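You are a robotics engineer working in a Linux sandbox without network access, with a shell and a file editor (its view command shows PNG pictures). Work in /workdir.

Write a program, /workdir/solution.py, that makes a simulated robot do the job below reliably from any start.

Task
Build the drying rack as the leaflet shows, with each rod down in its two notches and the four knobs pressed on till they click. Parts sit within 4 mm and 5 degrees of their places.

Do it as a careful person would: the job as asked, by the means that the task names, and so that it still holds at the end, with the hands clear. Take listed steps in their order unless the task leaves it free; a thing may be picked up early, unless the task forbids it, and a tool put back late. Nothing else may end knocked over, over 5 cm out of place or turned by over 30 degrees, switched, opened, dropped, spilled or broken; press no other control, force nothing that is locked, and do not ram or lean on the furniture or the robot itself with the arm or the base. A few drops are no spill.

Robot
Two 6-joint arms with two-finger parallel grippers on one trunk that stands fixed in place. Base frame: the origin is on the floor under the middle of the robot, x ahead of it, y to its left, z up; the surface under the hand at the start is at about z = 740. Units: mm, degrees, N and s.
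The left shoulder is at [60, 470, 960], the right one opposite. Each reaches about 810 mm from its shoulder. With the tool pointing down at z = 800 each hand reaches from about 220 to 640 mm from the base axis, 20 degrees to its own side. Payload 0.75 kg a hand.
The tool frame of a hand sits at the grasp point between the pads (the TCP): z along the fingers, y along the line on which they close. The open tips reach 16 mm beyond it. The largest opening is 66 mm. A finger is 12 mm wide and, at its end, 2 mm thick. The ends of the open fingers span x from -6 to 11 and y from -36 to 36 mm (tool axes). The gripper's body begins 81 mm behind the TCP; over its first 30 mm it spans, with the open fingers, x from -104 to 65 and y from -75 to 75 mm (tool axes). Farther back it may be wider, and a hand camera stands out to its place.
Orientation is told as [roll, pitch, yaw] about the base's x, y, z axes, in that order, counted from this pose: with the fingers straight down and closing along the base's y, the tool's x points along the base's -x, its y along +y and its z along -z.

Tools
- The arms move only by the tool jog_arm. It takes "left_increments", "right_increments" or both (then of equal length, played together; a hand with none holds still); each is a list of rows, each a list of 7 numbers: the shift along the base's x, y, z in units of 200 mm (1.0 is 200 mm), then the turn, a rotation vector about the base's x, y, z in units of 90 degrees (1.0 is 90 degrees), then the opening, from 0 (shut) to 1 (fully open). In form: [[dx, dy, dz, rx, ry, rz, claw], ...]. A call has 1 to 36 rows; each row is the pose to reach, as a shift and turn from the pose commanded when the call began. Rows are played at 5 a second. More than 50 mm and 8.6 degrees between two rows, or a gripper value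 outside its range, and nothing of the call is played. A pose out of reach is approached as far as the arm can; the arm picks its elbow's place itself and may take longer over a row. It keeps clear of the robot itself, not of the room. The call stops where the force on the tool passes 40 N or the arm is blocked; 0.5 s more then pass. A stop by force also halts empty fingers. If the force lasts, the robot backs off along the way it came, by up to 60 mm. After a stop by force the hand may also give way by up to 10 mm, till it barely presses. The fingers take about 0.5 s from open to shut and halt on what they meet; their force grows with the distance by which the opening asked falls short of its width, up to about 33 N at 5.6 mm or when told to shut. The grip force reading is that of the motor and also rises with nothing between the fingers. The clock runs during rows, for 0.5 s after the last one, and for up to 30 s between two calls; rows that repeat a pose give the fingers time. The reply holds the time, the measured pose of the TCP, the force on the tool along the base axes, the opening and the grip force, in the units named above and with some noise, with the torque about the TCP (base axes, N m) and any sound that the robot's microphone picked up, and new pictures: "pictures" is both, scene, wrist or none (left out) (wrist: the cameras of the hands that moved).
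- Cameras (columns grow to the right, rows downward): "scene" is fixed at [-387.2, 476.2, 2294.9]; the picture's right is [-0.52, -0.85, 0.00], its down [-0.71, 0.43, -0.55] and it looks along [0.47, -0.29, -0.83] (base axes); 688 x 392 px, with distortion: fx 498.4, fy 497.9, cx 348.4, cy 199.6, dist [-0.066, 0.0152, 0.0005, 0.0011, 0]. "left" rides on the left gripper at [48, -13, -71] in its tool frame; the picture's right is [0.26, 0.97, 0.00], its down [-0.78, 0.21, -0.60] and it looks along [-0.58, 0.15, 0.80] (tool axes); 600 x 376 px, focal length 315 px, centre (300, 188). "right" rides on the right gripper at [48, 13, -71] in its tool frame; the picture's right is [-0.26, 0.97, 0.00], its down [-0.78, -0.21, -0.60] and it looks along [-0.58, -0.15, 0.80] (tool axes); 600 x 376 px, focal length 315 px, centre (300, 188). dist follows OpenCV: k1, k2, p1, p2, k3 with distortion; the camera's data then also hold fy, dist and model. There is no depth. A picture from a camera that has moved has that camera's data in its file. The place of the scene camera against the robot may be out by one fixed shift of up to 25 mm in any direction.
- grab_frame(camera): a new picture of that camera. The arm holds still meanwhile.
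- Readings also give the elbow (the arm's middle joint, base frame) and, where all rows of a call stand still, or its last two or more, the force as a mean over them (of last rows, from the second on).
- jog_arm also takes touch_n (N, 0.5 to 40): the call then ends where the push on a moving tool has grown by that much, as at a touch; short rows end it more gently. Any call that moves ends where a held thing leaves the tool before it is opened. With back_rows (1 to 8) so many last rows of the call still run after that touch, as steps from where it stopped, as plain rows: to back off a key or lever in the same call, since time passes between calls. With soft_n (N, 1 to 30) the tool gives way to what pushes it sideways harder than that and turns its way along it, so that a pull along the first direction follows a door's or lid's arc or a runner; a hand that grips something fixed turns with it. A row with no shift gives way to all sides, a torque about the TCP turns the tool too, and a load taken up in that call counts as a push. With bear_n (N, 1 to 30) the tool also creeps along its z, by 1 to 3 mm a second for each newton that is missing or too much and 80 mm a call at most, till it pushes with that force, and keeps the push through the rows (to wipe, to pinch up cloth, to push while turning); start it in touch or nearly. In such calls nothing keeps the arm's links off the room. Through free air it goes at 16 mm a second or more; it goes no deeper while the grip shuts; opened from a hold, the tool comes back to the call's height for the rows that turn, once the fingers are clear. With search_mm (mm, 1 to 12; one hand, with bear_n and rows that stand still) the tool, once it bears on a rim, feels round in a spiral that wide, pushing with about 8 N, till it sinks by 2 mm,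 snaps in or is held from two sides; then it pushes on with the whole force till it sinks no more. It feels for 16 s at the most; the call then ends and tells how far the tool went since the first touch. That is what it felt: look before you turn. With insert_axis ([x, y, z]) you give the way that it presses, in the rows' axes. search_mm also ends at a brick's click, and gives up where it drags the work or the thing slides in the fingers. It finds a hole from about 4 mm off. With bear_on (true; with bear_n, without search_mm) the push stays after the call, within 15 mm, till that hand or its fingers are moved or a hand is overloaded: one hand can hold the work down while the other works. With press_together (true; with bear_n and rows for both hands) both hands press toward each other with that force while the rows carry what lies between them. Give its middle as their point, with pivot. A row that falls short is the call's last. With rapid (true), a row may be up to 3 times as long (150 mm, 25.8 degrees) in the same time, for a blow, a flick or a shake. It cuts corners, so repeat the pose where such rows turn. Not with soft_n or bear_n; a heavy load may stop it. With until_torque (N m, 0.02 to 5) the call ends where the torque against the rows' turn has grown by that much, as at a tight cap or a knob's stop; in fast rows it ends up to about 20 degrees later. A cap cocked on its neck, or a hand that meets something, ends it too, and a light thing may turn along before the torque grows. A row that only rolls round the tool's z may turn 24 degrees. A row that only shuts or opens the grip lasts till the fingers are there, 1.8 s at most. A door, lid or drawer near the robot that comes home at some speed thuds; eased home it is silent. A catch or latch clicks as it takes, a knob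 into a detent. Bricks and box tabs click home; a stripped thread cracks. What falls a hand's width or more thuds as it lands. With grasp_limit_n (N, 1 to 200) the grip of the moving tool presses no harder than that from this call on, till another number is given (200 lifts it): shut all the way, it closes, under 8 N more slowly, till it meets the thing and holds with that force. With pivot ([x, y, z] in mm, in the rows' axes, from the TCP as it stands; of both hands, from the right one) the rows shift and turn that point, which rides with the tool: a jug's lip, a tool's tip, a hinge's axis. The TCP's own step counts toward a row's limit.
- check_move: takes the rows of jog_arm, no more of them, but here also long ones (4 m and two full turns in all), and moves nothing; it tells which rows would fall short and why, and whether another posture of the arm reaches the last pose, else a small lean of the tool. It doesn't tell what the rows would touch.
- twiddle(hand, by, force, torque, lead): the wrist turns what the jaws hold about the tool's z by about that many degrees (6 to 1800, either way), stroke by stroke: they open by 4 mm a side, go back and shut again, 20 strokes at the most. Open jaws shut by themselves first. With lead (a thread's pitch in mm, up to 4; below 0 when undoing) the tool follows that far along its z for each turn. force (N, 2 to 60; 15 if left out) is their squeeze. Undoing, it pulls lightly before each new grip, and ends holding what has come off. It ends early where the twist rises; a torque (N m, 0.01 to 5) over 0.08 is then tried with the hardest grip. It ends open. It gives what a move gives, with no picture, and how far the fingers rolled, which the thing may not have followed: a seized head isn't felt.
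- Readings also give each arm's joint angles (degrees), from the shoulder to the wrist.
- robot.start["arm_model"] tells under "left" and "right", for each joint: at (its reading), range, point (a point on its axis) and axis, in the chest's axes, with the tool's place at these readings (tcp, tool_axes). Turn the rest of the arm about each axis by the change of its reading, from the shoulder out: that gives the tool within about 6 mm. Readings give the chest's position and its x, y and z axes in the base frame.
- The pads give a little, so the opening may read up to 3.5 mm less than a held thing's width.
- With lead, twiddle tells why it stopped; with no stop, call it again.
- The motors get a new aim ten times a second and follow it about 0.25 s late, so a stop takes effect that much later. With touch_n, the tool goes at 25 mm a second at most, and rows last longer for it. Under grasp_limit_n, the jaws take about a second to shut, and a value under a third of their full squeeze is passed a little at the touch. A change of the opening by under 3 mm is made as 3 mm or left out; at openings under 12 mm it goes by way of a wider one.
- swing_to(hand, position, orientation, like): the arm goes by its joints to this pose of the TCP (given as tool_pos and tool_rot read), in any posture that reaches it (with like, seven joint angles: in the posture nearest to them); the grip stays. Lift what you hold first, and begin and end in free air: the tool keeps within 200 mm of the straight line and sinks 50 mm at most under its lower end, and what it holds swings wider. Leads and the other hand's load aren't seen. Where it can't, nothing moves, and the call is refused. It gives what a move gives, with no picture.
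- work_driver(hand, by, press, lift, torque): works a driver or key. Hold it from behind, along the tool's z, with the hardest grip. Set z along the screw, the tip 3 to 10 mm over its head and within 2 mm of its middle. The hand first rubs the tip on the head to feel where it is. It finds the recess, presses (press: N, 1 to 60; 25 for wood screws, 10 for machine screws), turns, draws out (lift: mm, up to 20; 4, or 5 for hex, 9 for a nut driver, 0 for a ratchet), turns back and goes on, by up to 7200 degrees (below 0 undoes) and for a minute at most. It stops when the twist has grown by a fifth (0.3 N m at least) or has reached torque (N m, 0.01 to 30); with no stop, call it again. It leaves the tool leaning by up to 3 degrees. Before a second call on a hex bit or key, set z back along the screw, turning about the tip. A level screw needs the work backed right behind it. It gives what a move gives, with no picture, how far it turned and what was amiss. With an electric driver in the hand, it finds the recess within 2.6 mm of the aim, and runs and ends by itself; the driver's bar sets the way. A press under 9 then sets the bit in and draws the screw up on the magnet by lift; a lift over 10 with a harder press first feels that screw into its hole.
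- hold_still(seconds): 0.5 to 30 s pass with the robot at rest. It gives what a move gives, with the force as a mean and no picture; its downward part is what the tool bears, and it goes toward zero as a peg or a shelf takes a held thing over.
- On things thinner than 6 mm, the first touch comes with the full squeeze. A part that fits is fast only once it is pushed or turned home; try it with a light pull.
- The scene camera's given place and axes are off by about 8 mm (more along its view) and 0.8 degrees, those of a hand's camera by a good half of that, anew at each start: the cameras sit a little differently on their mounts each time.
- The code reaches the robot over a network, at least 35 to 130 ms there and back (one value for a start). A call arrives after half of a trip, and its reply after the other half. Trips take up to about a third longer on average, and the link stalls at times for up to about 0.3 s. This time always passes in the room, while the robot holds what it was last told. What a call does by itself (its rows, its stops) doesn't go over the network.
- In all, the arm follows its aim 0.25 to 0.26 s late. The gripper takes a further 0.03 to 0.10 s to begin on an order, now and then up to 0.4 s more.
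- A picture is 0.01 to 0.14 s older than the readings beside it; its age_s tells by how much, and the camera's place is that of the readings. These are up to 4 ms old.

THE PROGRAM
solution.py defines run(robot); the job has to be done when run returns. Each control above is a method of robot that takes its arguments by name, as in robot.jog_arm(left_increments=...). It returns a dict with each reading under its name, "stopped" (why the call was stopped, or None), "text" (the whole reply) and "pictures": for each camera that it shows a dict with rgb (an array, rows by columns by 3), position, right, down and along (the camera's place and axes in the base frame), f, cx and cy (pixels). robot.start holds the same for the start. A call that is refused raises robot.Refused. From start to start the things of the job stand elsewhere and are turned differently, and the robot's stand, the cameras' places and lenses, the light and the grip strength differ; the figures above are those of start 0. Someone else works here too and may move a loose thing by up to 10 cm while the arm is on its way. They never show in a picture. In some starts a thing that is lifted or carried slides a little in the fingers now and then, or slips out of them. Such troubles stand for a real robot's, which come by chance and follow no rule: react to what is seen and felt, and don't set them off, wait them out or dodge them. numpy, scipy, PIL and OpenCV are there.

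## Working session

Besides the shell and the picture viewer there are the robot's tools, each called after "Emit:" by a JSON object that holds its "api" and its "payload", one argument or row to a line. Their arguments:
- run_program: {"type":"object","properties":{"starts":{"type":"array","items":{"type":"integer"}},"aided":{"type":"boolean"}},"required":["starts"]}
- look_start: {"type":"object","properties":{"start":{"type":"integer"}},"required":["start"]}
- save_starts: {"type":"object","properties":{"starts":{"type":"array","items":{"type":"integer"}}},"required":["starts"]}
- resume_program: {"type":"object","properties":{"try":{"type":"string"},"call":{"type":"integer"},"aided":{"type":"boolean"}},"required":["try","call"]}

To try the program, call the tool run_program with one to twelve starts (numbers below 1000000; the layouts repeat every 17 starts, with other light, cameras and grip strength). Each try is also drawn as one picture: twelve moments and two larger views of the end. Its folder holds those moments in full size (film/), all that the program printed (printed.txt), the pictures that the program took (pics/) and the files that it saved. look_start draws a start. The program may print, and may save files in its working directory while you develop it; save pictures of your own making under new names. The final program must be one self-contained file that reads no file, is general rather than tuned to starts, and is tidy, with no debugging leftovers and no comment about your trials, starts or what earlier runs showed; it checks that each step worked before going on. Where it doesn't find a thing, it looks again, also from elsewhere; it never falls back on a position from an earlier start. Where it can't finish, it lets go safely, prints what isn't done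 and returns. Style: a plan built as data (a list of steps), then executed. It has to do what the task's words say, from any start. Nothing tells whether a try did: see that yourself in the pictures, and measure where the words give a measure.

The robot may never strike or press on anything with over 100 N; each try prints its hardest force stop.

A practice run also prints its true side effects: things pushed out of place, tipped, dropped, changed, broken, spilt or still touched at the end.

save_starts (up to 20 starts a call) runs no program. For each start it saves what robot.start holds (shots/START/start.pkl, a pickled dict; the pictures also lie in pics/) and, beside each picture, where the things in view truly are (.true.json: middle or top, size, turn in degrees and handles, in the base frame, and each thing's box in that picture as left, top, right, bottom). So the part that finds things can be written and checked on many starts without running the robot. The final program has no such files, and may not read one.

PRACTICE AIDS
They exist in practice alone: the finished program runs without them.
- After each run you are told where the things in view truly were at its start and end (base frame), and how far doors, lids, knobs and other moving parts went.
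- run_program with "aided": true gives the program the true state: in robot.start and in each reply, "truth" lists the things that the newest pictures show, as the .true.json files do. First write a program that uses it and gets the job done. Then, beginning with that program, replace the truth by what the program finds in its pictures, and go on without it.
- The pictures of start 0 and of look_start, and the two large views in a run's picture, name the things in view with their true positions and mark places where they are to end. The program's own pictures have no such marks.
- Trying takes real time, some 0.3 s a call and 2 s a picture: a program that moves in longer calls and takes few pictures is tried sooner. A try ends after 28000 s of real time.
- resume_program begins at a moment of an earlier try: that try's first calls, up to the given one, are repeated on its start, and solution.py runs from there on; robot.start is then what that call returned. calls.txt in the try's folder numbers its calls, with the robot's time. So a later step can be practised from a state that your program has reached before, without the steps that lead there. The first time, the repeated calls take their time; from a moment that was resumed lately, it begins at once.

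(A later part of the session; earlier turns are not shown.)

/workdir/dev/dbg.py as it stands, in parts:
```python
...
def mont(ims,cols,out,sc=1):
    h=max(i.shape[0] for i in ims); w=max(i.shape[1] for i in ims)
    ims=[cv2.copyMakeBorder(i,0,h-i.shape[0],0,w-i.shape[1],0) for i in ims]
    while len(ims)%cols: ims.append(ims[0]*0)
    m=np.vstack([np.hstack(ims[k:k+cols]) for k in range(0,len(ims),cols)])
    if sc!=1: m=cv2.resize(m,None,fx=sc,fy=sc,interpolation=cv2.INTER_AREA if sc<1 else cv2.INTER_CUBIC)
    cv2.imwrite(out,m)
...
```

Emit:
{"api": "run_program", "payload": {
  "starts": [497,498,499,500,501,502,503,504,505,506,507,508]
}}

```text
start 497: the program ran to its end; ended at 1525 s after 844 calls; force stops 0; side effects: none; picture: runs/025_start497/film.png
truly, at the start (base frame, mm): rack base middle [406.0, -96.0, 760.0], turned -90.0 degrees; rack post middle [305.0, 299.0, 756.0], turned -90.0 degrees; rack post middle [305.0, 249.0, 756.0], turned -90.0 degrees; rack post middle [305.0, 199.0, 756.0], turned -90.0 degrees; rack post middle [305.0, 149.0, 756.0], turned -90.0 degrees; notched rail middle [435.0, 225.0, 758.0], turned 0.0 degrees; notched rail middle [483.0, 225.0, 758.0], turned 0.0 degrees; drying rod middle [375.0, -288.0, 754.0], turned -90.0 degrees; drying rod middle [375.0, -332.0, 754.0], turned -90.0 degrees; drying rod middle [375.0, -376.0, 754.0], turned -90.0 degrees; drying rod middle [375.0, -420.0, 754.0], turned -90.0 degrees; drying rod middle [375.0, -464.0, 754.0], turned -90.0 degrees; post knob middle [568.0, 310.0, 750.0], turned -101.0 degrees; post knob middle [697.0, 152.0, 750.0], turned 172.0 degrees; post knob middle [597.0, 244.0, 750.0], turned 138.0 degrees; post knob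 middle [562.0, 73.0, 750.0], turned 148.0 degrees
truly, at the end (base frame, mm): rack base middle [406.0, -96.0, 760.0], turned -90.0 degrees; rack post middle [316.0, -227.0, 853.0], turned -141.0 degrees; rack post middle [496.0, -226.0, 853.0], turned 171.0 degrees; rack post middle [495.0, 35.0, 853.0], turned -126.0 degrees; rack post middle [315.0, 34.0, 853.0], turned -141.0 degrees; notched rail middle [407.0, -227.0, 928.0], turned -90.0 degrees; notched rail middle [406.0, 34.0, 928.0], turned 90.0 degrees; drying rod middle [343.0, -98.0, 933.0], turned 0.0 degrees; drying rod middle [374.0, -95.0, 933.0], turned 0.0 degrees; drying rod middle [406.0, -97.0, 933.0], turned 0.0 degrees; drying rod middle [470.0, -95.0, 933.0], turned 0.0 degrees; drying rod middle [438.0, -95.0, 933.0], turned 0.0 degrees; post knob middle [496.0, -226.0, 949.0], turned -70.0 degrees; post knob middle [317.0, -227.0, 949.0], turned 113.0 degrees; post knob middle [315.0, 34.0, 949.0], turned 110.0 degrees; post knob middle [495.0, 35.0, 949.0], turned 164.0 degrees
The rack is built.

start 498: the program ran to its end; ended at 1354 s after 753 calls; force stops 0; side effects: none; picture: runs/025_start498/film.png
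truly, at the start (base frame, mm): rack base middle [407.0, -97.0, 760.0], turned -90.0 degrees; rack post middle [305.0, 299.0, 756.0], turned -90.0 degrees; rack post middle [305.0, 249.0, 756.0], turned -90.0 degrees; rack post middle [305.0, 199.0, 756.0], turned -90.0 degrees; rack post middle [305.0, 149.0, 756.0], turned -90.0 degrees; notched rail middle [435.0, 225.0, 758.0], turned 0.0 degrees; notched rail middle [483.0, 225.0, 758.0], turned 0.0 degrees; drying rod middle [375.0, -288.0, 754.0], turned -90.0 degrees; drying rod middle [375.0, -332.0, 754.0], turned -90.0 degrees; drying rod middle [375.0, -376.0, 754.0], turned -90.0 degrees; drying rod middle [375.0, -420.0, 754.0], turned -90.0 degrees; drying rod middle [375.0, -464.0, 754.0], turned -90.0 degrees; post knob middle [580.0, 321.0, 750.0], turned -16.0 degrees; post knob middle [715.0, 206.0, 750.0], turned 123.0 degrees; post knob middle [604.0, 213.0, 750.0], turned 25.0 degrees; post knob middle [581.0, 215.0, 753.0], turned -108.0 degrees
truly, at the end (base frame, mm): rack base middle [407.0, -97.0, 760.0], turned -90.0 degrees; rack post middle [317.0, -227.0, 853.0], turned -142.0 degrees; rack post middle [497.0, -226.0, 853.0], turned -172.0 degrees; rack post middle [497.0, 33.0, 853.0], turned -126.0 degrees; rack post middle [317.0, 33.0, 853.0], turned -157.0 degrees; notched rail middle [407.0, -226.0, 928.0], turned -90.0 degrees; notched rail middle [407.0, 33.0, 928.0], turned 90.0 degrees; drying rod middle [342.0, -97.0, 933.0], turned 0.0 degrees; drying rod middle [374.0, -96.0, 933.0], turned 0.0 degrees; drying rod middle [407.0, -97.0, 933.0], turned 0.0 degrees; drying rod middle [470.0, -96.0, 933.0], turned 0.0 degrees; drying rod middle [438.0, -96.0, 933.0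], turned 0.0 degrees; post knob middle [317.0, -227.0, 949.0], turned -75.0 degrees; post knob middle [497.0, 33.0, 949.0], turned 76.0 degrees; post knob middle [497.0, -227.0, 949.0], turned 24.0 degrees; post knob middle [317.0, 33.0, 949.0], turned 102.0 degrees
The rack is built.

start 499: the program ran to its end; ended at 1587 s after 870 calls; force stops 0; side effects: none; picture: runs/025_start499/film.png
truly, at the start (base frame, mm): rack base middle [346.0, -36.0, 760.0], turned -90.0 degrees; rack post middle [305.0, 349.0, 756.0], turned -90.0 degrees; rack post middle [305.0, 299.0, 756.0], turned -90.0 degrees; rack post middle [305.0, 249.0, 756.0], turned -90.0 degrees; rack post middle [305.0, 199.0, 756.0], turned -90.0 degrees; notched rail middle [435.0, 275.0, 758.0], turned 0.0 degrees; notched rail middle [483.0, 275.0, 758.0], turned 0.0 degrees; drying rod middle [375.0, -238.0, 754.0], turned -90.0 degrees; drying rod middle [375.0, -282.0, 754.0], turned -90.0 degrees; drying rod middle [375.0, -326.0, 754.0], turned -90.0 degrees; drying rod middle [375.0, -370.0, 754.0], turned -90.0 degrees; drying rod middle [375.0, -414.0, 754.0], turned -90.0 degrees; post knob middle [536.0, 297.0, 758.0], turned -138.0 degrees; post knob middle [571.0, 210.0, 750.0], turned -177.0 degrees; post knob middle [624.0, 236.0, 750.0], turned -77.0 degrees; post knob middle [712.0, 258.0, 750.0], turned 173.0 degrees
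truly, at the end (base frame, mm): rack base middle [346.0, -36.0, 760.0], turned -90.0 degrees; rack post middle [436.0, 94.0, 853.0], turned -126.0 degrees; rack post middle [437.0, -166.0, 853.0], turned 175.0 degrees; rack post middle [257.0, -167.0, 853.0], turned -111.0 degrees; rack post middle [255.0, 93.0, 853.0], turned -155.0 degrees; notched rail middle [346.0, 93.0, 928.0], turned 90.0 degrees; notched rail middle [347.0, -167.0, 928.0], turned 90.0 degrees; drying rod middle [283.0, -38.0, 933.0], turned -180.0 degrees; drying rod middle [314.0, -37.0, 933.0], turned 0.0 degrees; drying rod middle [347.0, -36.0, 933.0], turned 0.0 degrees; drying rod middle [411.0, -36.0, 933.0], turned 0.0 degrees; drying rod middle [379.0, -37.0, 933.0], turned 0.0 degrees; post knob middle [437.0, -166.0, 949.0], turned -122.0 degrees; post knob middle [257.0, -166.0, 949.0], turned 169.0 degrees; post knob middle [436.0, 94.0, 949.0], turned -107.0 degrees; post knob middle [256.0, 93.0, 949.0], turned 159.0 degrees
The rack is built.

start 500: the program ran to its end; ended at 103 s after 120 calls; force stops 0; side effects: none; picture: runs/025_start500/film.png
truly, at the start (base frame, mm): rack base middle [370.0, -89.0, 760.0], turned -89.0 degrees; rack post middle [305.0, 299.0, 756.0], turned -90.0 degrees; rack post middle [305.0, 249.0, 756.0], turned -90.0 degrees; rack post middle [305.0, 199.0, 756.0], turned -90.0 degrees; rack post middle [305.0, 149.0, 756.0], turned -90.0 degrees; notched rail middle [435.0, 225.0, 758.0], turned 0.0 degrees; notched rail middle [483.0, 225.0, 758.0], turned 0.0 degrees; drying rod middle [375.0, -288.0, 754.0], turned -90.0 degrees; drying rod middle [375.0, -332.0, 754.0], turned -90.0 degrees; drying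 rod middle [375.0, -376.0, 754.0], turned -90.0 degrees; drying rod middle [375.0, -420.0, 754.0], turned -90.0 degrees; drying rod middle [375.0, -464.0, 754.0], turned -90.0 degrees; post knob middle [619.0, 327.0, 750.0], turned 65.0 degrees; post knob middle [608.0, 243.0, 750.0], turned 109.0 degrees; post knob middle [566.0, 249.0, 750.0], turned 6.0 degrees; post knob middle [535.0, 315.0, 758.0], turned -154.0 degrees
truly, at the end (base frame, mm): rack base middle [370.0, -89.0, 760.0], turned -89.0 degrees; rack post middle [305.0, 299.0, 756.0], turned -90.0 degrees; rack post middle [305.0, 249.0, 756.0], turned -90.0 degrees; rack post middle [305.0, 199.0, 756.0], turned -90.0 degrees; rack post middle [305.0, 149.0, 756.0], turned -90.0 degrees; notched rail middle [435.0, 225.0, 758.0], turned 0.0 degrees; notched rail middle [483.0, 225.0, 758.0], turned 0.0 degrees; drying rod middle [375.0, -288.0, 754.0], turned -90.0 degrees; drying rod middle [375.0, -332.0, 754.0], turned -90.0 degrees; drying rod middle [375.0, -376.0, 754.0], turned -90.0 degrees; drying rod middle [375.0, -420.0, 754.0], turned -90.0 degrees; drying rod middle [375.0, -464.0, 754.0], turned -90.0 degrees; post knob middle [619.0, 327.0, 750.0], turned 65.0 degrees; post knob middle [608.0, 243.0, 750.0], turned 109.0 degrees; post knob middle [566.0, 249.0, 750.0], turned 6.0 degrees; post knob middle [535.0, 315.0, 758.0], turned -154.0 degrees
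Trying again to get bearings: the rack's base is not to be seen
Trying again to get bearings: the rack's base is not to be seen
Trying again to get bearings: the rack's base is not to be seen
Trying again to get bearings: the rack's base is not to be seen
Trying again to get bearings: the rack's base is not to be seen
Trying again to get bearings: the rack's base is not to be seen
Trying again to get bearings: the rack's base is not to be seen
Trying again to get bearings: the rack's base is not to be seen
Not done: get bearings; find the parts; fit the post at (1, -1); fit the post at (-1, -1); fit the post at (1, 1); fit the post at (-1, 1); fit the rail at -1; fit the rail at 1; fit the knob at (1, -1); fit the knob at (-1, -1); fit the knob at (1, 1); fit the knob at (-1, 1); fit the rod at 64.0; fit the rod at 32.0; fit the rod at 0.0; fit the rod at -32.0; fit the rod at -64.0; inspect the rack

start 501: the program ran to its end; ended at 1572 s after 836 calls; force stops 0; side effects: none; picture: runs/025_start501/film.png
truly, at the start (base frame, mm): rack base middle [394.0, 14.0, 760.0], turned -90.0 degrees; rack post middle [305.0, 399.0, 756.0], turned -90.0 degrees; rack post middle [305.0, 349.0, 756.0], turned -90.0 degrees; rack post middle [305.0, 299.0, 756.0], turned -90.0 degrees; rack post middle [305.0, 249.0, 756.0], turned -90.0 degrees; notched rail middle [435.0, 325.0, 758.0], turned 0.0 degrees; notched rail middle [483.0, 325.0, 758.0], turned 0.0 degrees; drying rod middle [375.0, -188.0, 754.0], turned -90.0 degrees; drying rod middle [375.0, -232.0, 754.0], turned -90.0 degrees; drying rod middle [375.0, -276.0, 754.0], turned -90.0 degrees; drying rod middle [375.0, -320.0, 754.0], turned -90.0 degrees; drying rod middle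 [375.0, -364.0, 754.0], turned -90.0 degrees; post knob middle [584.0, 392.0, 750.0], turned -159.0 degrees; post knob middle [569.0, 344.0, 752.0], turned 163.0 degrees; post knob middle [530.0, 300.0, 758.0], turned -90.0 degrees; post knob middle [607.0, 280.0, 750.0], turned 147.0 degrees
truly, at the end (base frame, mm): rack base middle [394.0, 14.0, 760.0], turned -90.0 degrees; rack post middle [302.0, 143.0, 853.0], turned -126.0 degrees; rack post middle [305.0, -117.0, 853.0], turned -173.0 degrees; rack post middle [485.0, -115.0, 853.0], turned -157.0 degrees; rack post middle [483.0, 145.0, 853.0], turned -112.0 degrees; notched rail middle [395.0, -115.0, 928.0], turned 90.0 degrees; notched rail middle [393.0, 144.0, 928.0], turned 91.0 degrees; drying rod middle [330.0, 14.0, 933.0], turned -179.0 degrees; drying rod middle [361.0, 15.0, 933.0], turned 1.0 degrees; drying rod middle [393.0, 14.0, 933.0], turned 1.0 degrees; drying rod middle [426.0, 15.0, 933.0], turned 1.0 degrees; drying rod middle [458.0, 14.0, 933.0], turned 1.0 degrees; post knob middle [305.0, -117.0, 949.0], turned -174.0 degrees; post knob middle [302.0, 143.0, 949.0], turned 11.0 degrees; post knob middle [485.0, -115.0, 949.0], turned -76.0 degrees; post knob middle [483.0, 145.0, 949.0], turned 132.0 degrees
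The rack is built.

start 502: the program ran to its end; ended at 1354 s after 735 calls; force stops 0; side effects: none; picture: runs/025_start502/film.png
truly, at the start (base frame, mm): rack base middle [398.0, 15.0, 760.0], turned -92.0 degrees; rack post middle [305.0, 399.0, 756.0], turned -90.0 degrees; rack post middle [305.0, 349.0, 756.0], turned -90.0 degrees; rack post middle [305.0, 299.0, 756.0], turned -90.0 degrees; rack post middle [305.0, 249.0, 756.0], turned -90.0 degrees; notched rail middle [435.0, 325.0, 758.0], turned 0.0 degrees; notched rail middle [483.0, 325.0, 758.0], turned 0.0 degrees; drying rod middle [375.0, -188.0, 754.0], turned -90.0 degrees; drying rod middle [375.0, -232.0, 754.0], turned -90.0 degrees; drying rod middle [375.0, -276.0, 754.0], turned -90.0 degrees; drying rod middle [375.0, -320.0, 754.0], turned -90.0 degrees; drying rod middle [375.0, -364.0, 754.0], turned -90.0 degrees; post knob middle [623.0, 339.0, 750.0], turned 47.0 degrees; post knob middle [592.0, 284.0, 750.0], turned -29.0 degrees; post knob middle [570.0, 340.0, 750.0], turned -127.0 degrees; post knob middle [708.0, 376.0, 750.0], turned 116.0 degrees
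truly, at the end (base frame, mm): rack base middle [398.0, 15.0, 760.0], turned -92.0 degrees; rack post middle [313.0, 148.0, 853.0], turned -124.0 degrees; rack post middle [484.0, -118.0, 853.0], turned -157.0 degrees; rack post middle [304.0, -111.0, 853.0], turned -154.0 degrees; rack post middle [493.0, 142.0, 853.0], turned -124.0 degrees; notched rail middle [393.0, -114.0, 928.0], turned -92.0 degrees; notched rail middle [403.0, 145.0, 928.0], turned 88.0 degrees; drying rod middle [334.0, 17.0, 933.0], turned 178.0 degrees; drying rod middle [366.0, 17.0, 933.0], turned -2.0 degrees; drying rod middle [398.0, 15.0, 933.0], turned -2.0 degrees; drying rod middle [430.0, 14.0, 933.0], turned -2.0 degrees; drying rod middle [462.0, 13.0, 933.0], turned -2.0 degrees; post knob middle [493.0, 143.0, 949.0], turned 32.0 degrees; post knob middle [304.0, -112.0, 949.0], turned -43.0 degrees; post knob middle [484.0, -118.0, 949.0], turned -99.0 degrees; post knob middle [313.0, 149.0, 949.0], turned 122.0 degrees
The rack is built.

start 503: the program ran to its end; ended at 1336 s after 728 calls; force stops 0; side effects: none; picture: runs/025_start503/film.png
truly, at the start (base frame, mm): rack base middle [343.0, -45.0, 760.0], turned -90.0 degrees; rack post middle [305.0, 349.0, 756.0], turned -90.0 degrees; rack post middle [305.0, 299.0, 756.0], turned -90.0 degrees; rack post middle [305.0, 249.0, 756.0], turned -90.0 degrees; rack post middle [305.0, 199.0, 756.0], turned -90.0 degrees; notched rail middle [435.0, 275.0, 758.0], turned 0.0 degrees; notched rail middle [483.0, 275.0, 758.0], turned 0.0 degrees; drying rod middle [375.0, -238.0, 754.0], turned -90.0 degrees; drying rod middle [375.0, -282.0, 754.0], turned -90.0 degrees; drying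 rod middle [375.0, -326.0, 754.0], turned -90.0 degrees; drying rod middle [375.0, -370.0, 754.0], turned -90.0 degrees; drying rod middle [375.0, -414.0, 754.0], turned -90.0 degrees; post knob middle [660.0, 263.0, 750.0], turned -134.0 degrees; post knob middle [590.0, 212.0, 750.0], turned 166.0 degrees; post knob middle [640.0, 355.0, 750.0], turned -35.0 degrees; post knob middle [530.0, 200.0, 758.0], turned -90.0 degrees
truly, at the end (base frame, mm): rack base middle [343.0, -45.0, 760.0], turned -90.0 degrees; rack post middle [432.0, -175.0, 853.0], turned -174.0 degrees; rack post middle [434.0, 85.0, 853.0], turned -127.0 degrees; rack post middle [252.0, -174.0, 853.0], turned -113.0 degrees; rack post middle [254.0, 86.0, 853.0], turned -159.0 degrees; notched rail middle [344.0, 85.0, 928.0], turned 89.0 degrees; notched rail middle [342.0, -175.0, 928.0], turned 90.0 degrees; drying rod middle [279.0, -44.0, 933.0], turned 180.0 degrees; drying rod middle [311.0, -46.0, 933.0], turned 0.0 degrees; drying rod middle [343.0, -46.0, 933.0], turned -1.0 degrees; drying rod middle [407.0, -45.0, 933.0], turned 0.0 degrees; drying rod middle [376.0, -45.0, 933.0], turned 0.0 degrees; post knob middle [254.0, 86.0, 949.0], turned -164.0 degrees; post knob middle [252.0, -174.0, 949.0], turned 151.0 degrees; post knob middle [434.0, 84.0, 949.0], turned -67.0 degrees; post knob middle [432.0, -175.0, 949.0], turned -44.0 degrees
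The rack is built.

start 504: the program ran to its end; ended at 1385 s after 738 calls; force stops 0; side effects: none; picture: runs/025_start504/film.png
truly, at the start (base frame, mm): rack base middle [377.0, 18.0, 760.0], turned -90.0 degrees; rack post middle [305.0, 399.0, 756.0], turned -90.0 degrees; rack post middle [305.0, 349.0, 756.0], turned -90.0 degrees; rack post middle [305.0, 299.0, 756.0], turned -90.0 degrees; rack post middle [305.0, 249.0, 756.0], turned -90.0 degrees; notched rail middle [435.0, 325.0, 758.0], turned 0.0 degrees; notched rail middle [483.0, 325.0, 758.0], turned 0.0 degrees; drying rod middle [375.0, -188.0, 754.0], turned -90.0 degrees; drying rod middle [375.0, -232.0, 754.0], turned -90.0 degrees; drying rod middle [375.0, -276.0, 754.0], turned -90.0 degrees; drying rod middle [375.0, -320.0, 754.0], turned -90.0 degrees; drying rod middle [375.0, -364.0, 754.0], turned -90.0 degrees; post knob middle [562.0, 435.0, 751.0], turned -102.0 degrees; post knob middle [530.0, 350.0, 758.0], turned -90.0 degrees; post knob middle [580.0, 373.0, 750.0], turned -64.0 degrees; post knob middle [665.0, 267.0, 750.0], turned 119.0 degrees
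truly, at the end (base frame, mm): rack base middle [470.0, 3.0, 760.0], turned -85.0 degrees; rack post middle [369.0, 125.0, 853.0], turned -128.0 degrees; rack post middle [570.0, -119.0, 853.0], turned -171.0 degrees; rack post middle [391.0, -134.0, 853.0], turned 174.0 degrees; rack post middle [549.0, 140.0, 853.0], turned -112.0 degrees; notched rail middle [481.0, -127.0, 928.0], turned 95.0 degrees; notched rail middle [459.0, 133.0, 928.0], turned 95.0 degrees; drying rod middle [406.0, -3.0, 933.0], turned 5.0 degrees; drying rod middle [438.0, 0.0, 933.0], turned 5.0 degrees; drying rod middle [470.0, 2.0, 933.0], turned 5.0 degrees; drying rod middle [502.0, 6.0, 933.0], turned 5.0 degrees; drying rod middle [533.0, 8.0, 933.0], turned 5.0 degrees; post knob middle [391.0, -134.0, 949.0], turned -33.0 degrees; post knob middle [570.0, -119.0, 949.0], turned -75.0 degrees; post knob middle [369.0, 125.0, 949.0], turned -95.0 degrees; post knob middle [549.0, 140.0, 949.0], turned 105.0 degrees
Trying again to get bearings: the base is not where it was
The rack is built.

start 505: the program ran to its end; ended at 1401 s after 762 calls; force stops 0; side effects: none; picture: runs/025_start505/film.png
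truly, at the start (base frame, mm): rack base middle [394.0, 12.0, 760.0], turned -91.0 degrees; rack post middle [305.0, 399.0, 756.0], turned -90.0 degrees; rack post middle [305.0, 349.0, 756.0], turned -90.0 degrees; rack post middle [305.0, 299.0, 756.0], turned -90.0 degrees; rack post middle [305.0, 249.0, 756.0], turned -90.0 degrees; notched rail middle [435.0, 325.0, 758.0], turned 0.0 degrees; notched rail middle [483.0, 325.0, 758.0], turned 0.0 degrees; drying rod middle [375.0, -188.0, 754.0], turned -90.0 degrees; drying rod middle [375.0, -232.0, 754.0], turned -90.0 degrees; drying rod middle [375.0, -276.0, 754.0], turned -90.0 degrees; drying rod middle [375.0, -320.0, 754.0], turned -90.0 degrees; drying rod middle [375.0, -364.0, 754.0], turned -90.0 degrees; post knob middle [702.0, 343.0, 750.0], turned -6.0 degrees; post knob middle [533.0, 422.0, 758.0], turned -87.0 degrees; post knob middle [545.0, 173.0, 750.0], turned 18.0 degrees; post knob middle [611.0, 372.0, 750.0], turned -18.0 degrees
truly, at the end (base frame, mm): rack base middle [394.0, 12.0, 760.0], turned -91.0 degrees; rack post middle [307.0, 144.0, 853.0], turned -137.0 degrees; rack post middle [482.0, -120.0, 853.0], turned -156.0 degrees; rack post middle [302.0, -116.0, 853.0], turned -154.0 degrees; rack post middle [487.0, 141.0, 853.0], turned -130.0 degrees; notched rail middle [391.0, -119.0, 928.0], turned 89.0 degrees; notched rail middle [397.0, 143.0, 928.0], turned 89.0 degrees; drying rod middle [329.0, 14.0, 933.0], turned 179.0 degrees; drying rod middle [362.0, 14.0, 933.0], turned -1.0 degrees; drying rod middle [394.0, 14.0, 933.0], turned -1.0 degrees; drying rod middle [426.0, 11.0, 933.0], turned -1.0 degrees; drying rod middle [458.0, 9.0, 933.0],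 turned -1.0 degrees; post knob middle [307.0, 144.0, 949.0], turned -49.0 degrees; post knob middle [482.0, -120.0, 949.0], turned -101.0 degrees; post knob middle [487.0, 141.0, 949.0], turned 59.0 degrees; post knob middle [302.0, -117.0, 949.0], turned -40.0 degrees
The rack is built.

start 506: the program ran to its end; ended at 1777 s after 1003 calls; force stops 0; side effects: none; picture: runs/025_start506/film.png
truly, at the start (base frame, mm): rack base middle [396.0, -135.0, 760.0], turned -89.0 degrees; rack post middle [305.0, 249.0, 756.0], turned -90.0 degrees; rack post middle [305.0, 199.0, 756.0], turned -90.0 degrees; rack post middle [305.0, 149.0, 756.0], turned -90.0 degrees; rack post middle [305.0, 99.0, 756.0], turned -90.0 degrees; notched rail middle [435.0, 175.0, 758.0], turned 0.0 degrees; notched rail middle [483.0, 175.0, 758.0], turned 0.0 degrees; drying rod middle [370.0, -340.0, 754.0], turned -89.0 degrees; drying rod middle [371.0, -384.0, 754.0], turned -89.0 degrees; drying rod middle [371.0, -428.0, 754.0], turned -89.0 degrees; drying rod middle [372.0, -472.0, 754.0], turned -89.0 degrees; drying rod middle [372.0, -516.0, 754.0], turned -89.0 degrees; post knob middle [616.0, 167.0, 750.0], turned -48.0 degrees; post knob middle [559.0, 251.0, 751.0], turned 88.0 degrees; post knob middle [563.0, 110.0, 751.0], turned -92.0 degrees; post knob middle [676.0, 253.0, 750.0], turned 150.0 degrees
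truly, at the end (base frame, mm): rack base middle [396.0, -135.0, 760.0], turned -89.0 degrees; rack post middle [488.0, -264.0, 853.0], turned 157.0 degrees; rack post middle [308.0, -267.0, 853.0], turned -130.0 degrees; rack post middle [484.0, -3.0, 853.0], turned -124.0 degrees; rack post middle [303.0, -6.0, 853.0], turned -133.0 degrees; notched rail middle [399.0, -265.0, 928.0], turned -89.0 degrees; notched rail middle [394.0, -4.0, 928.0], turned 91.0 degrees; drying rod middle [332.0, -136.0, 933.0], turned 1.0 degrees; drying rod middle [364.0, -136.0, 933.0], turned 1.0 degrees; drying rod middle [428.0, -136.0, 933.0], turned 1.0 degrees; drying rod middle [460.0, -135.0, 933.0], turned 1.0 degrees; drying rod middle [396.0, -134.0, 933.0], turned 1.0 degrees; post knob middle [488.0, -264.0, 949.0], turned 23.0 degrees; post knob middle [308.0, -267.0, 949.0], turned -21.0 degrees; post knob middle [303.0, -6.0, 949.0], turned -114.0 degrees; post knob middle [484.0, -3.0, 949.0], turned 152.0 degrees
Trying again to fit the post at (-1, 1): the left arm was stopped: stopped in row 6 (left hand): the held thing left the tool; the commanded pose is now the measured one
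Trying again to fit the rail at -1: the left arm was stopped: stopped in row 8 (left hand): the held thing left the tool; the commanded pose is now the measured one
Trying again to fit the knob at (1, -1): the right arm was stopped: stopped in row 33 (right hand): the held thing left the tool; the commanded pose is now the measured one
Trying again to fit the rod at 64.0: the right arm was stopped: stopped in row 7 (right hand): the held thing left the tool; the commanded pose is now the measured one
The rack is built.

start 507: the program ran to its end; ended at 1441 s after 831 calls; force stops 0; side effects: none; picture: runs/025_start507/film.png
truly, at the start (base frame, mm): rack base middle [405.0, -80.0, 760.0], turned -90.0 degrees; rack post middle [305.0, 299.0, 756.0], turned -90.0 degrees; rack post middle [305.0, 249.0, 756.0], turned -90.0 degrees; rack post middle [305.0, 199.0, 756.0], turned -90.0 degrees; rack post middle [305.0, 149.0, 756.0], turned -90.0 degrees; notched rail middle [435.0, 225.0, 758.0], turned 0.0 degrees; notched rail middle [483.0, 225.0, 758.0], turned 0.0 degrees; drying rod middle [375.0, -288.0, 754.0], turned -90.0 degrees; drying rod middle [375.0, -332.0, 754.0], turned -90.0 degrees; drying rod middle [375.0, -376.0, 754.0], turned -90.0 degrees; drying rod middle [375.0, -420.0, 754.0], turned -90.0 degrees; drying rod middle [375.0, -464.0, 754.0], turned -90.0 degrees; post knob middle [649.0, 310.0, 750.0], turned 86.0 degrees; post knob middle [566.0, 214.0, 750.0], turned 23.0 degrees; post knob middle [588.0, 323.0, 750.0], turned 169.0 degrees; post knob middle [530.0, 150.0, 758.0], turned -90.0 degrees
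truly, at the end (base frame, mm): rack base middle [405.0, -80.0, 760.0], turned -90.0 degrees; rack post middle [315.0, -210.0, 853.0], turned -140.0 degrees; rack post middle [495.0, -210.0, 853.0], turned -171.0 degrees; rack post middle [495.0, 50.0, 853.0], turned -160.0 degrees; rack post middle [315.0, 50.0, 853.0], turned -139.0 degrees; notched rail middle [405.0, -210.0, 928.0], turned -90.0 degrees; notched rail middle [405.0, 50.0, 928.0], turned 90.0 degrees; drying rod middle [341.0, -80.0, 933.0], turned 0.0 degrees; drying rod middle [373.0, -79.0, 933.0], turned 0.0 degrees; drying rod middle [405.0, -80.0, 933.0], turned 0.0 degrees; drying rod middle [438.0, -80.0, 933.0], turned 0.0 degrees; drying rod middle [469.0, -79.0, 933.0], turned 0.0 degrees; post knob middle [495.0, 50.0, 949.0], turned 26.0 degrees; post knob middle [315.0, 50.0, 949.0], turned -7.0 degrees; post knob middle [495.0, -210.0, 949.0], turned 172.0 degrees; post knob middle [315.0, -210.0, 949.0], turned -120.0 degrees
Trying again to fit the post at (1, 1): the left arm was stopped: stopped in row 7 (left hand): the held thing left the tool; the commanded pose is now the measured one
The rack is built.

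start 508: the program ran to its end; ended at 1407 s after 743 calls; force stops 0; side effects: none; picture: runs/025_start508/film.png
truly, at the start (base frame, mm): rack base middle [444.0, -84.0, 760.0], turned -91.0 degrees; rack post middle [355.0, 299.0, 756.0], turned -90.0 degrees; rack post middle [355.0, 249.0, 756.0], turned -90.0 degrees; rack post middle [355.0, 199.0, 756.0], turned -90.0 degrees; rack post middle [355.0, 149.0, 756.0], turned -90.0 degrees; notched rail middle [485.0, 225.0, 758.0], turned 0.0 degrees; notched rail middle [533.0, 225.0, 758.0], turned 0.0 degrees; drying rod middle [425.0, -288.0, 754.0], turned -90.0 degrees; drying rod middle [425.0, -332.0, 754.0], turned -90.0 degrees; drying rod middle [425.0, -376.0, 754.0], turned -90.0 degrees; drying rod middle [425.0, -420.0, 754.0], turned -90.0 degrees; drying rod middle [425.0, -464.0, 754.0], turned -90.0 degrees; post knob middle [731.0, 270.0, 750.0], turned 135.0 degrees; post knob middle [750.0, 323.0, 750.0], turned 9.0 degrees; post knob middle [635.0, 248.0, 750.0], turned -137.0 degrees; post knob middle [590.0, 194.0, 758.0], turned -76.0 degrees
truly, at the end (base frame, mm): rack base middle [444.0, -84.0, 760.0], turned -91.0 degrees; rack post middle [532.0, -216.0, 853.0], turned -172.0 degrees; rack post middle [352.0, -213.0, 853.0], turned 170.0 degrees; rack post middle [535.0, 45.0, 853.0], turned -123.0 degrees; rack post middle [355.0, 47.0, 853.0], turned -141.0 degrees; notched rail middle [442.0, -214.0, 928.0], turned 89.0 degrees; notched rail middle [445.0, 46.0, 928.0], turned 89.0 degrees; drying rod middle [379.0, -83.0, 933.0], turned 179.0 degrees; drying rod middle [411.0, -84.0, 933.0], turned -1.0 degrees; drying rod middle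 [444.0, -84.0, 933.0], turned -1.0 degrees; drying rod middle [476.0, -84.0, 933.0], turned -1.0 degrees; drying rod middle [508.0, -85.0, 933.0], turned -1.0 degrees; post knob middle [535.0, 45.0, 949.0], turned 108.0 degrees; post knob middle [355.0, 47.0, 949.0], turned -50.0 degrees; post knob middle [352.0, -213.0, 949.0], turned -137.0 degrees; post knob middle [532.0, -216.0, 949.0], turned -62.0 degrees
The rack is built.
```

```bash
cd /workdir && cp solution.py solution_025.py && ls runs/025_start500/pics | grep png | head -14 | tr '\n' ' ' && python3 - <<'E'
import cv2,sys,glob; sys.path.insert(0,'/workdir/dev'); import dbg
fs=sorted(glob.glob('/workdir/runs/025_start500/pics/*_scene.png'))[:4]
ims=[]
for f in fs:
    im=cv2.imread(f); cv2.putText(im,f.split('/')[-1],(4,16),0,.6,(0,255,255),2); ims.append(im)
dbg.mont(ims,2,'/workdir/pics/ov.png',1); print('drawn')
E
cat runs/025_start500/pics/005_scene.json
```

```text
000_left.png 000_right.png 000_scene.png 002_left.png 004_right.png 005_scene.png 007_left.png 009_right.png 010_scene.png 012_left.png 014_right.png 016_scene.png 018_left.png 020_right.png drawn
{"position": [-45.7, 1188.7, 1988.0], "right": [-0.9317, -0.3632, 0.0], "down": [-0.2526, 0.648, -0.7185], "along": [0.261, -0.6694, -0.6956], "f": 498.4, "cx": 348.4, "cy": 199.6, "fy": 497.9, "dist": [-0.066, 0.0152, 0.0005, 0.0011, 0], "model": "radial", "age_s": 0.044}
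```

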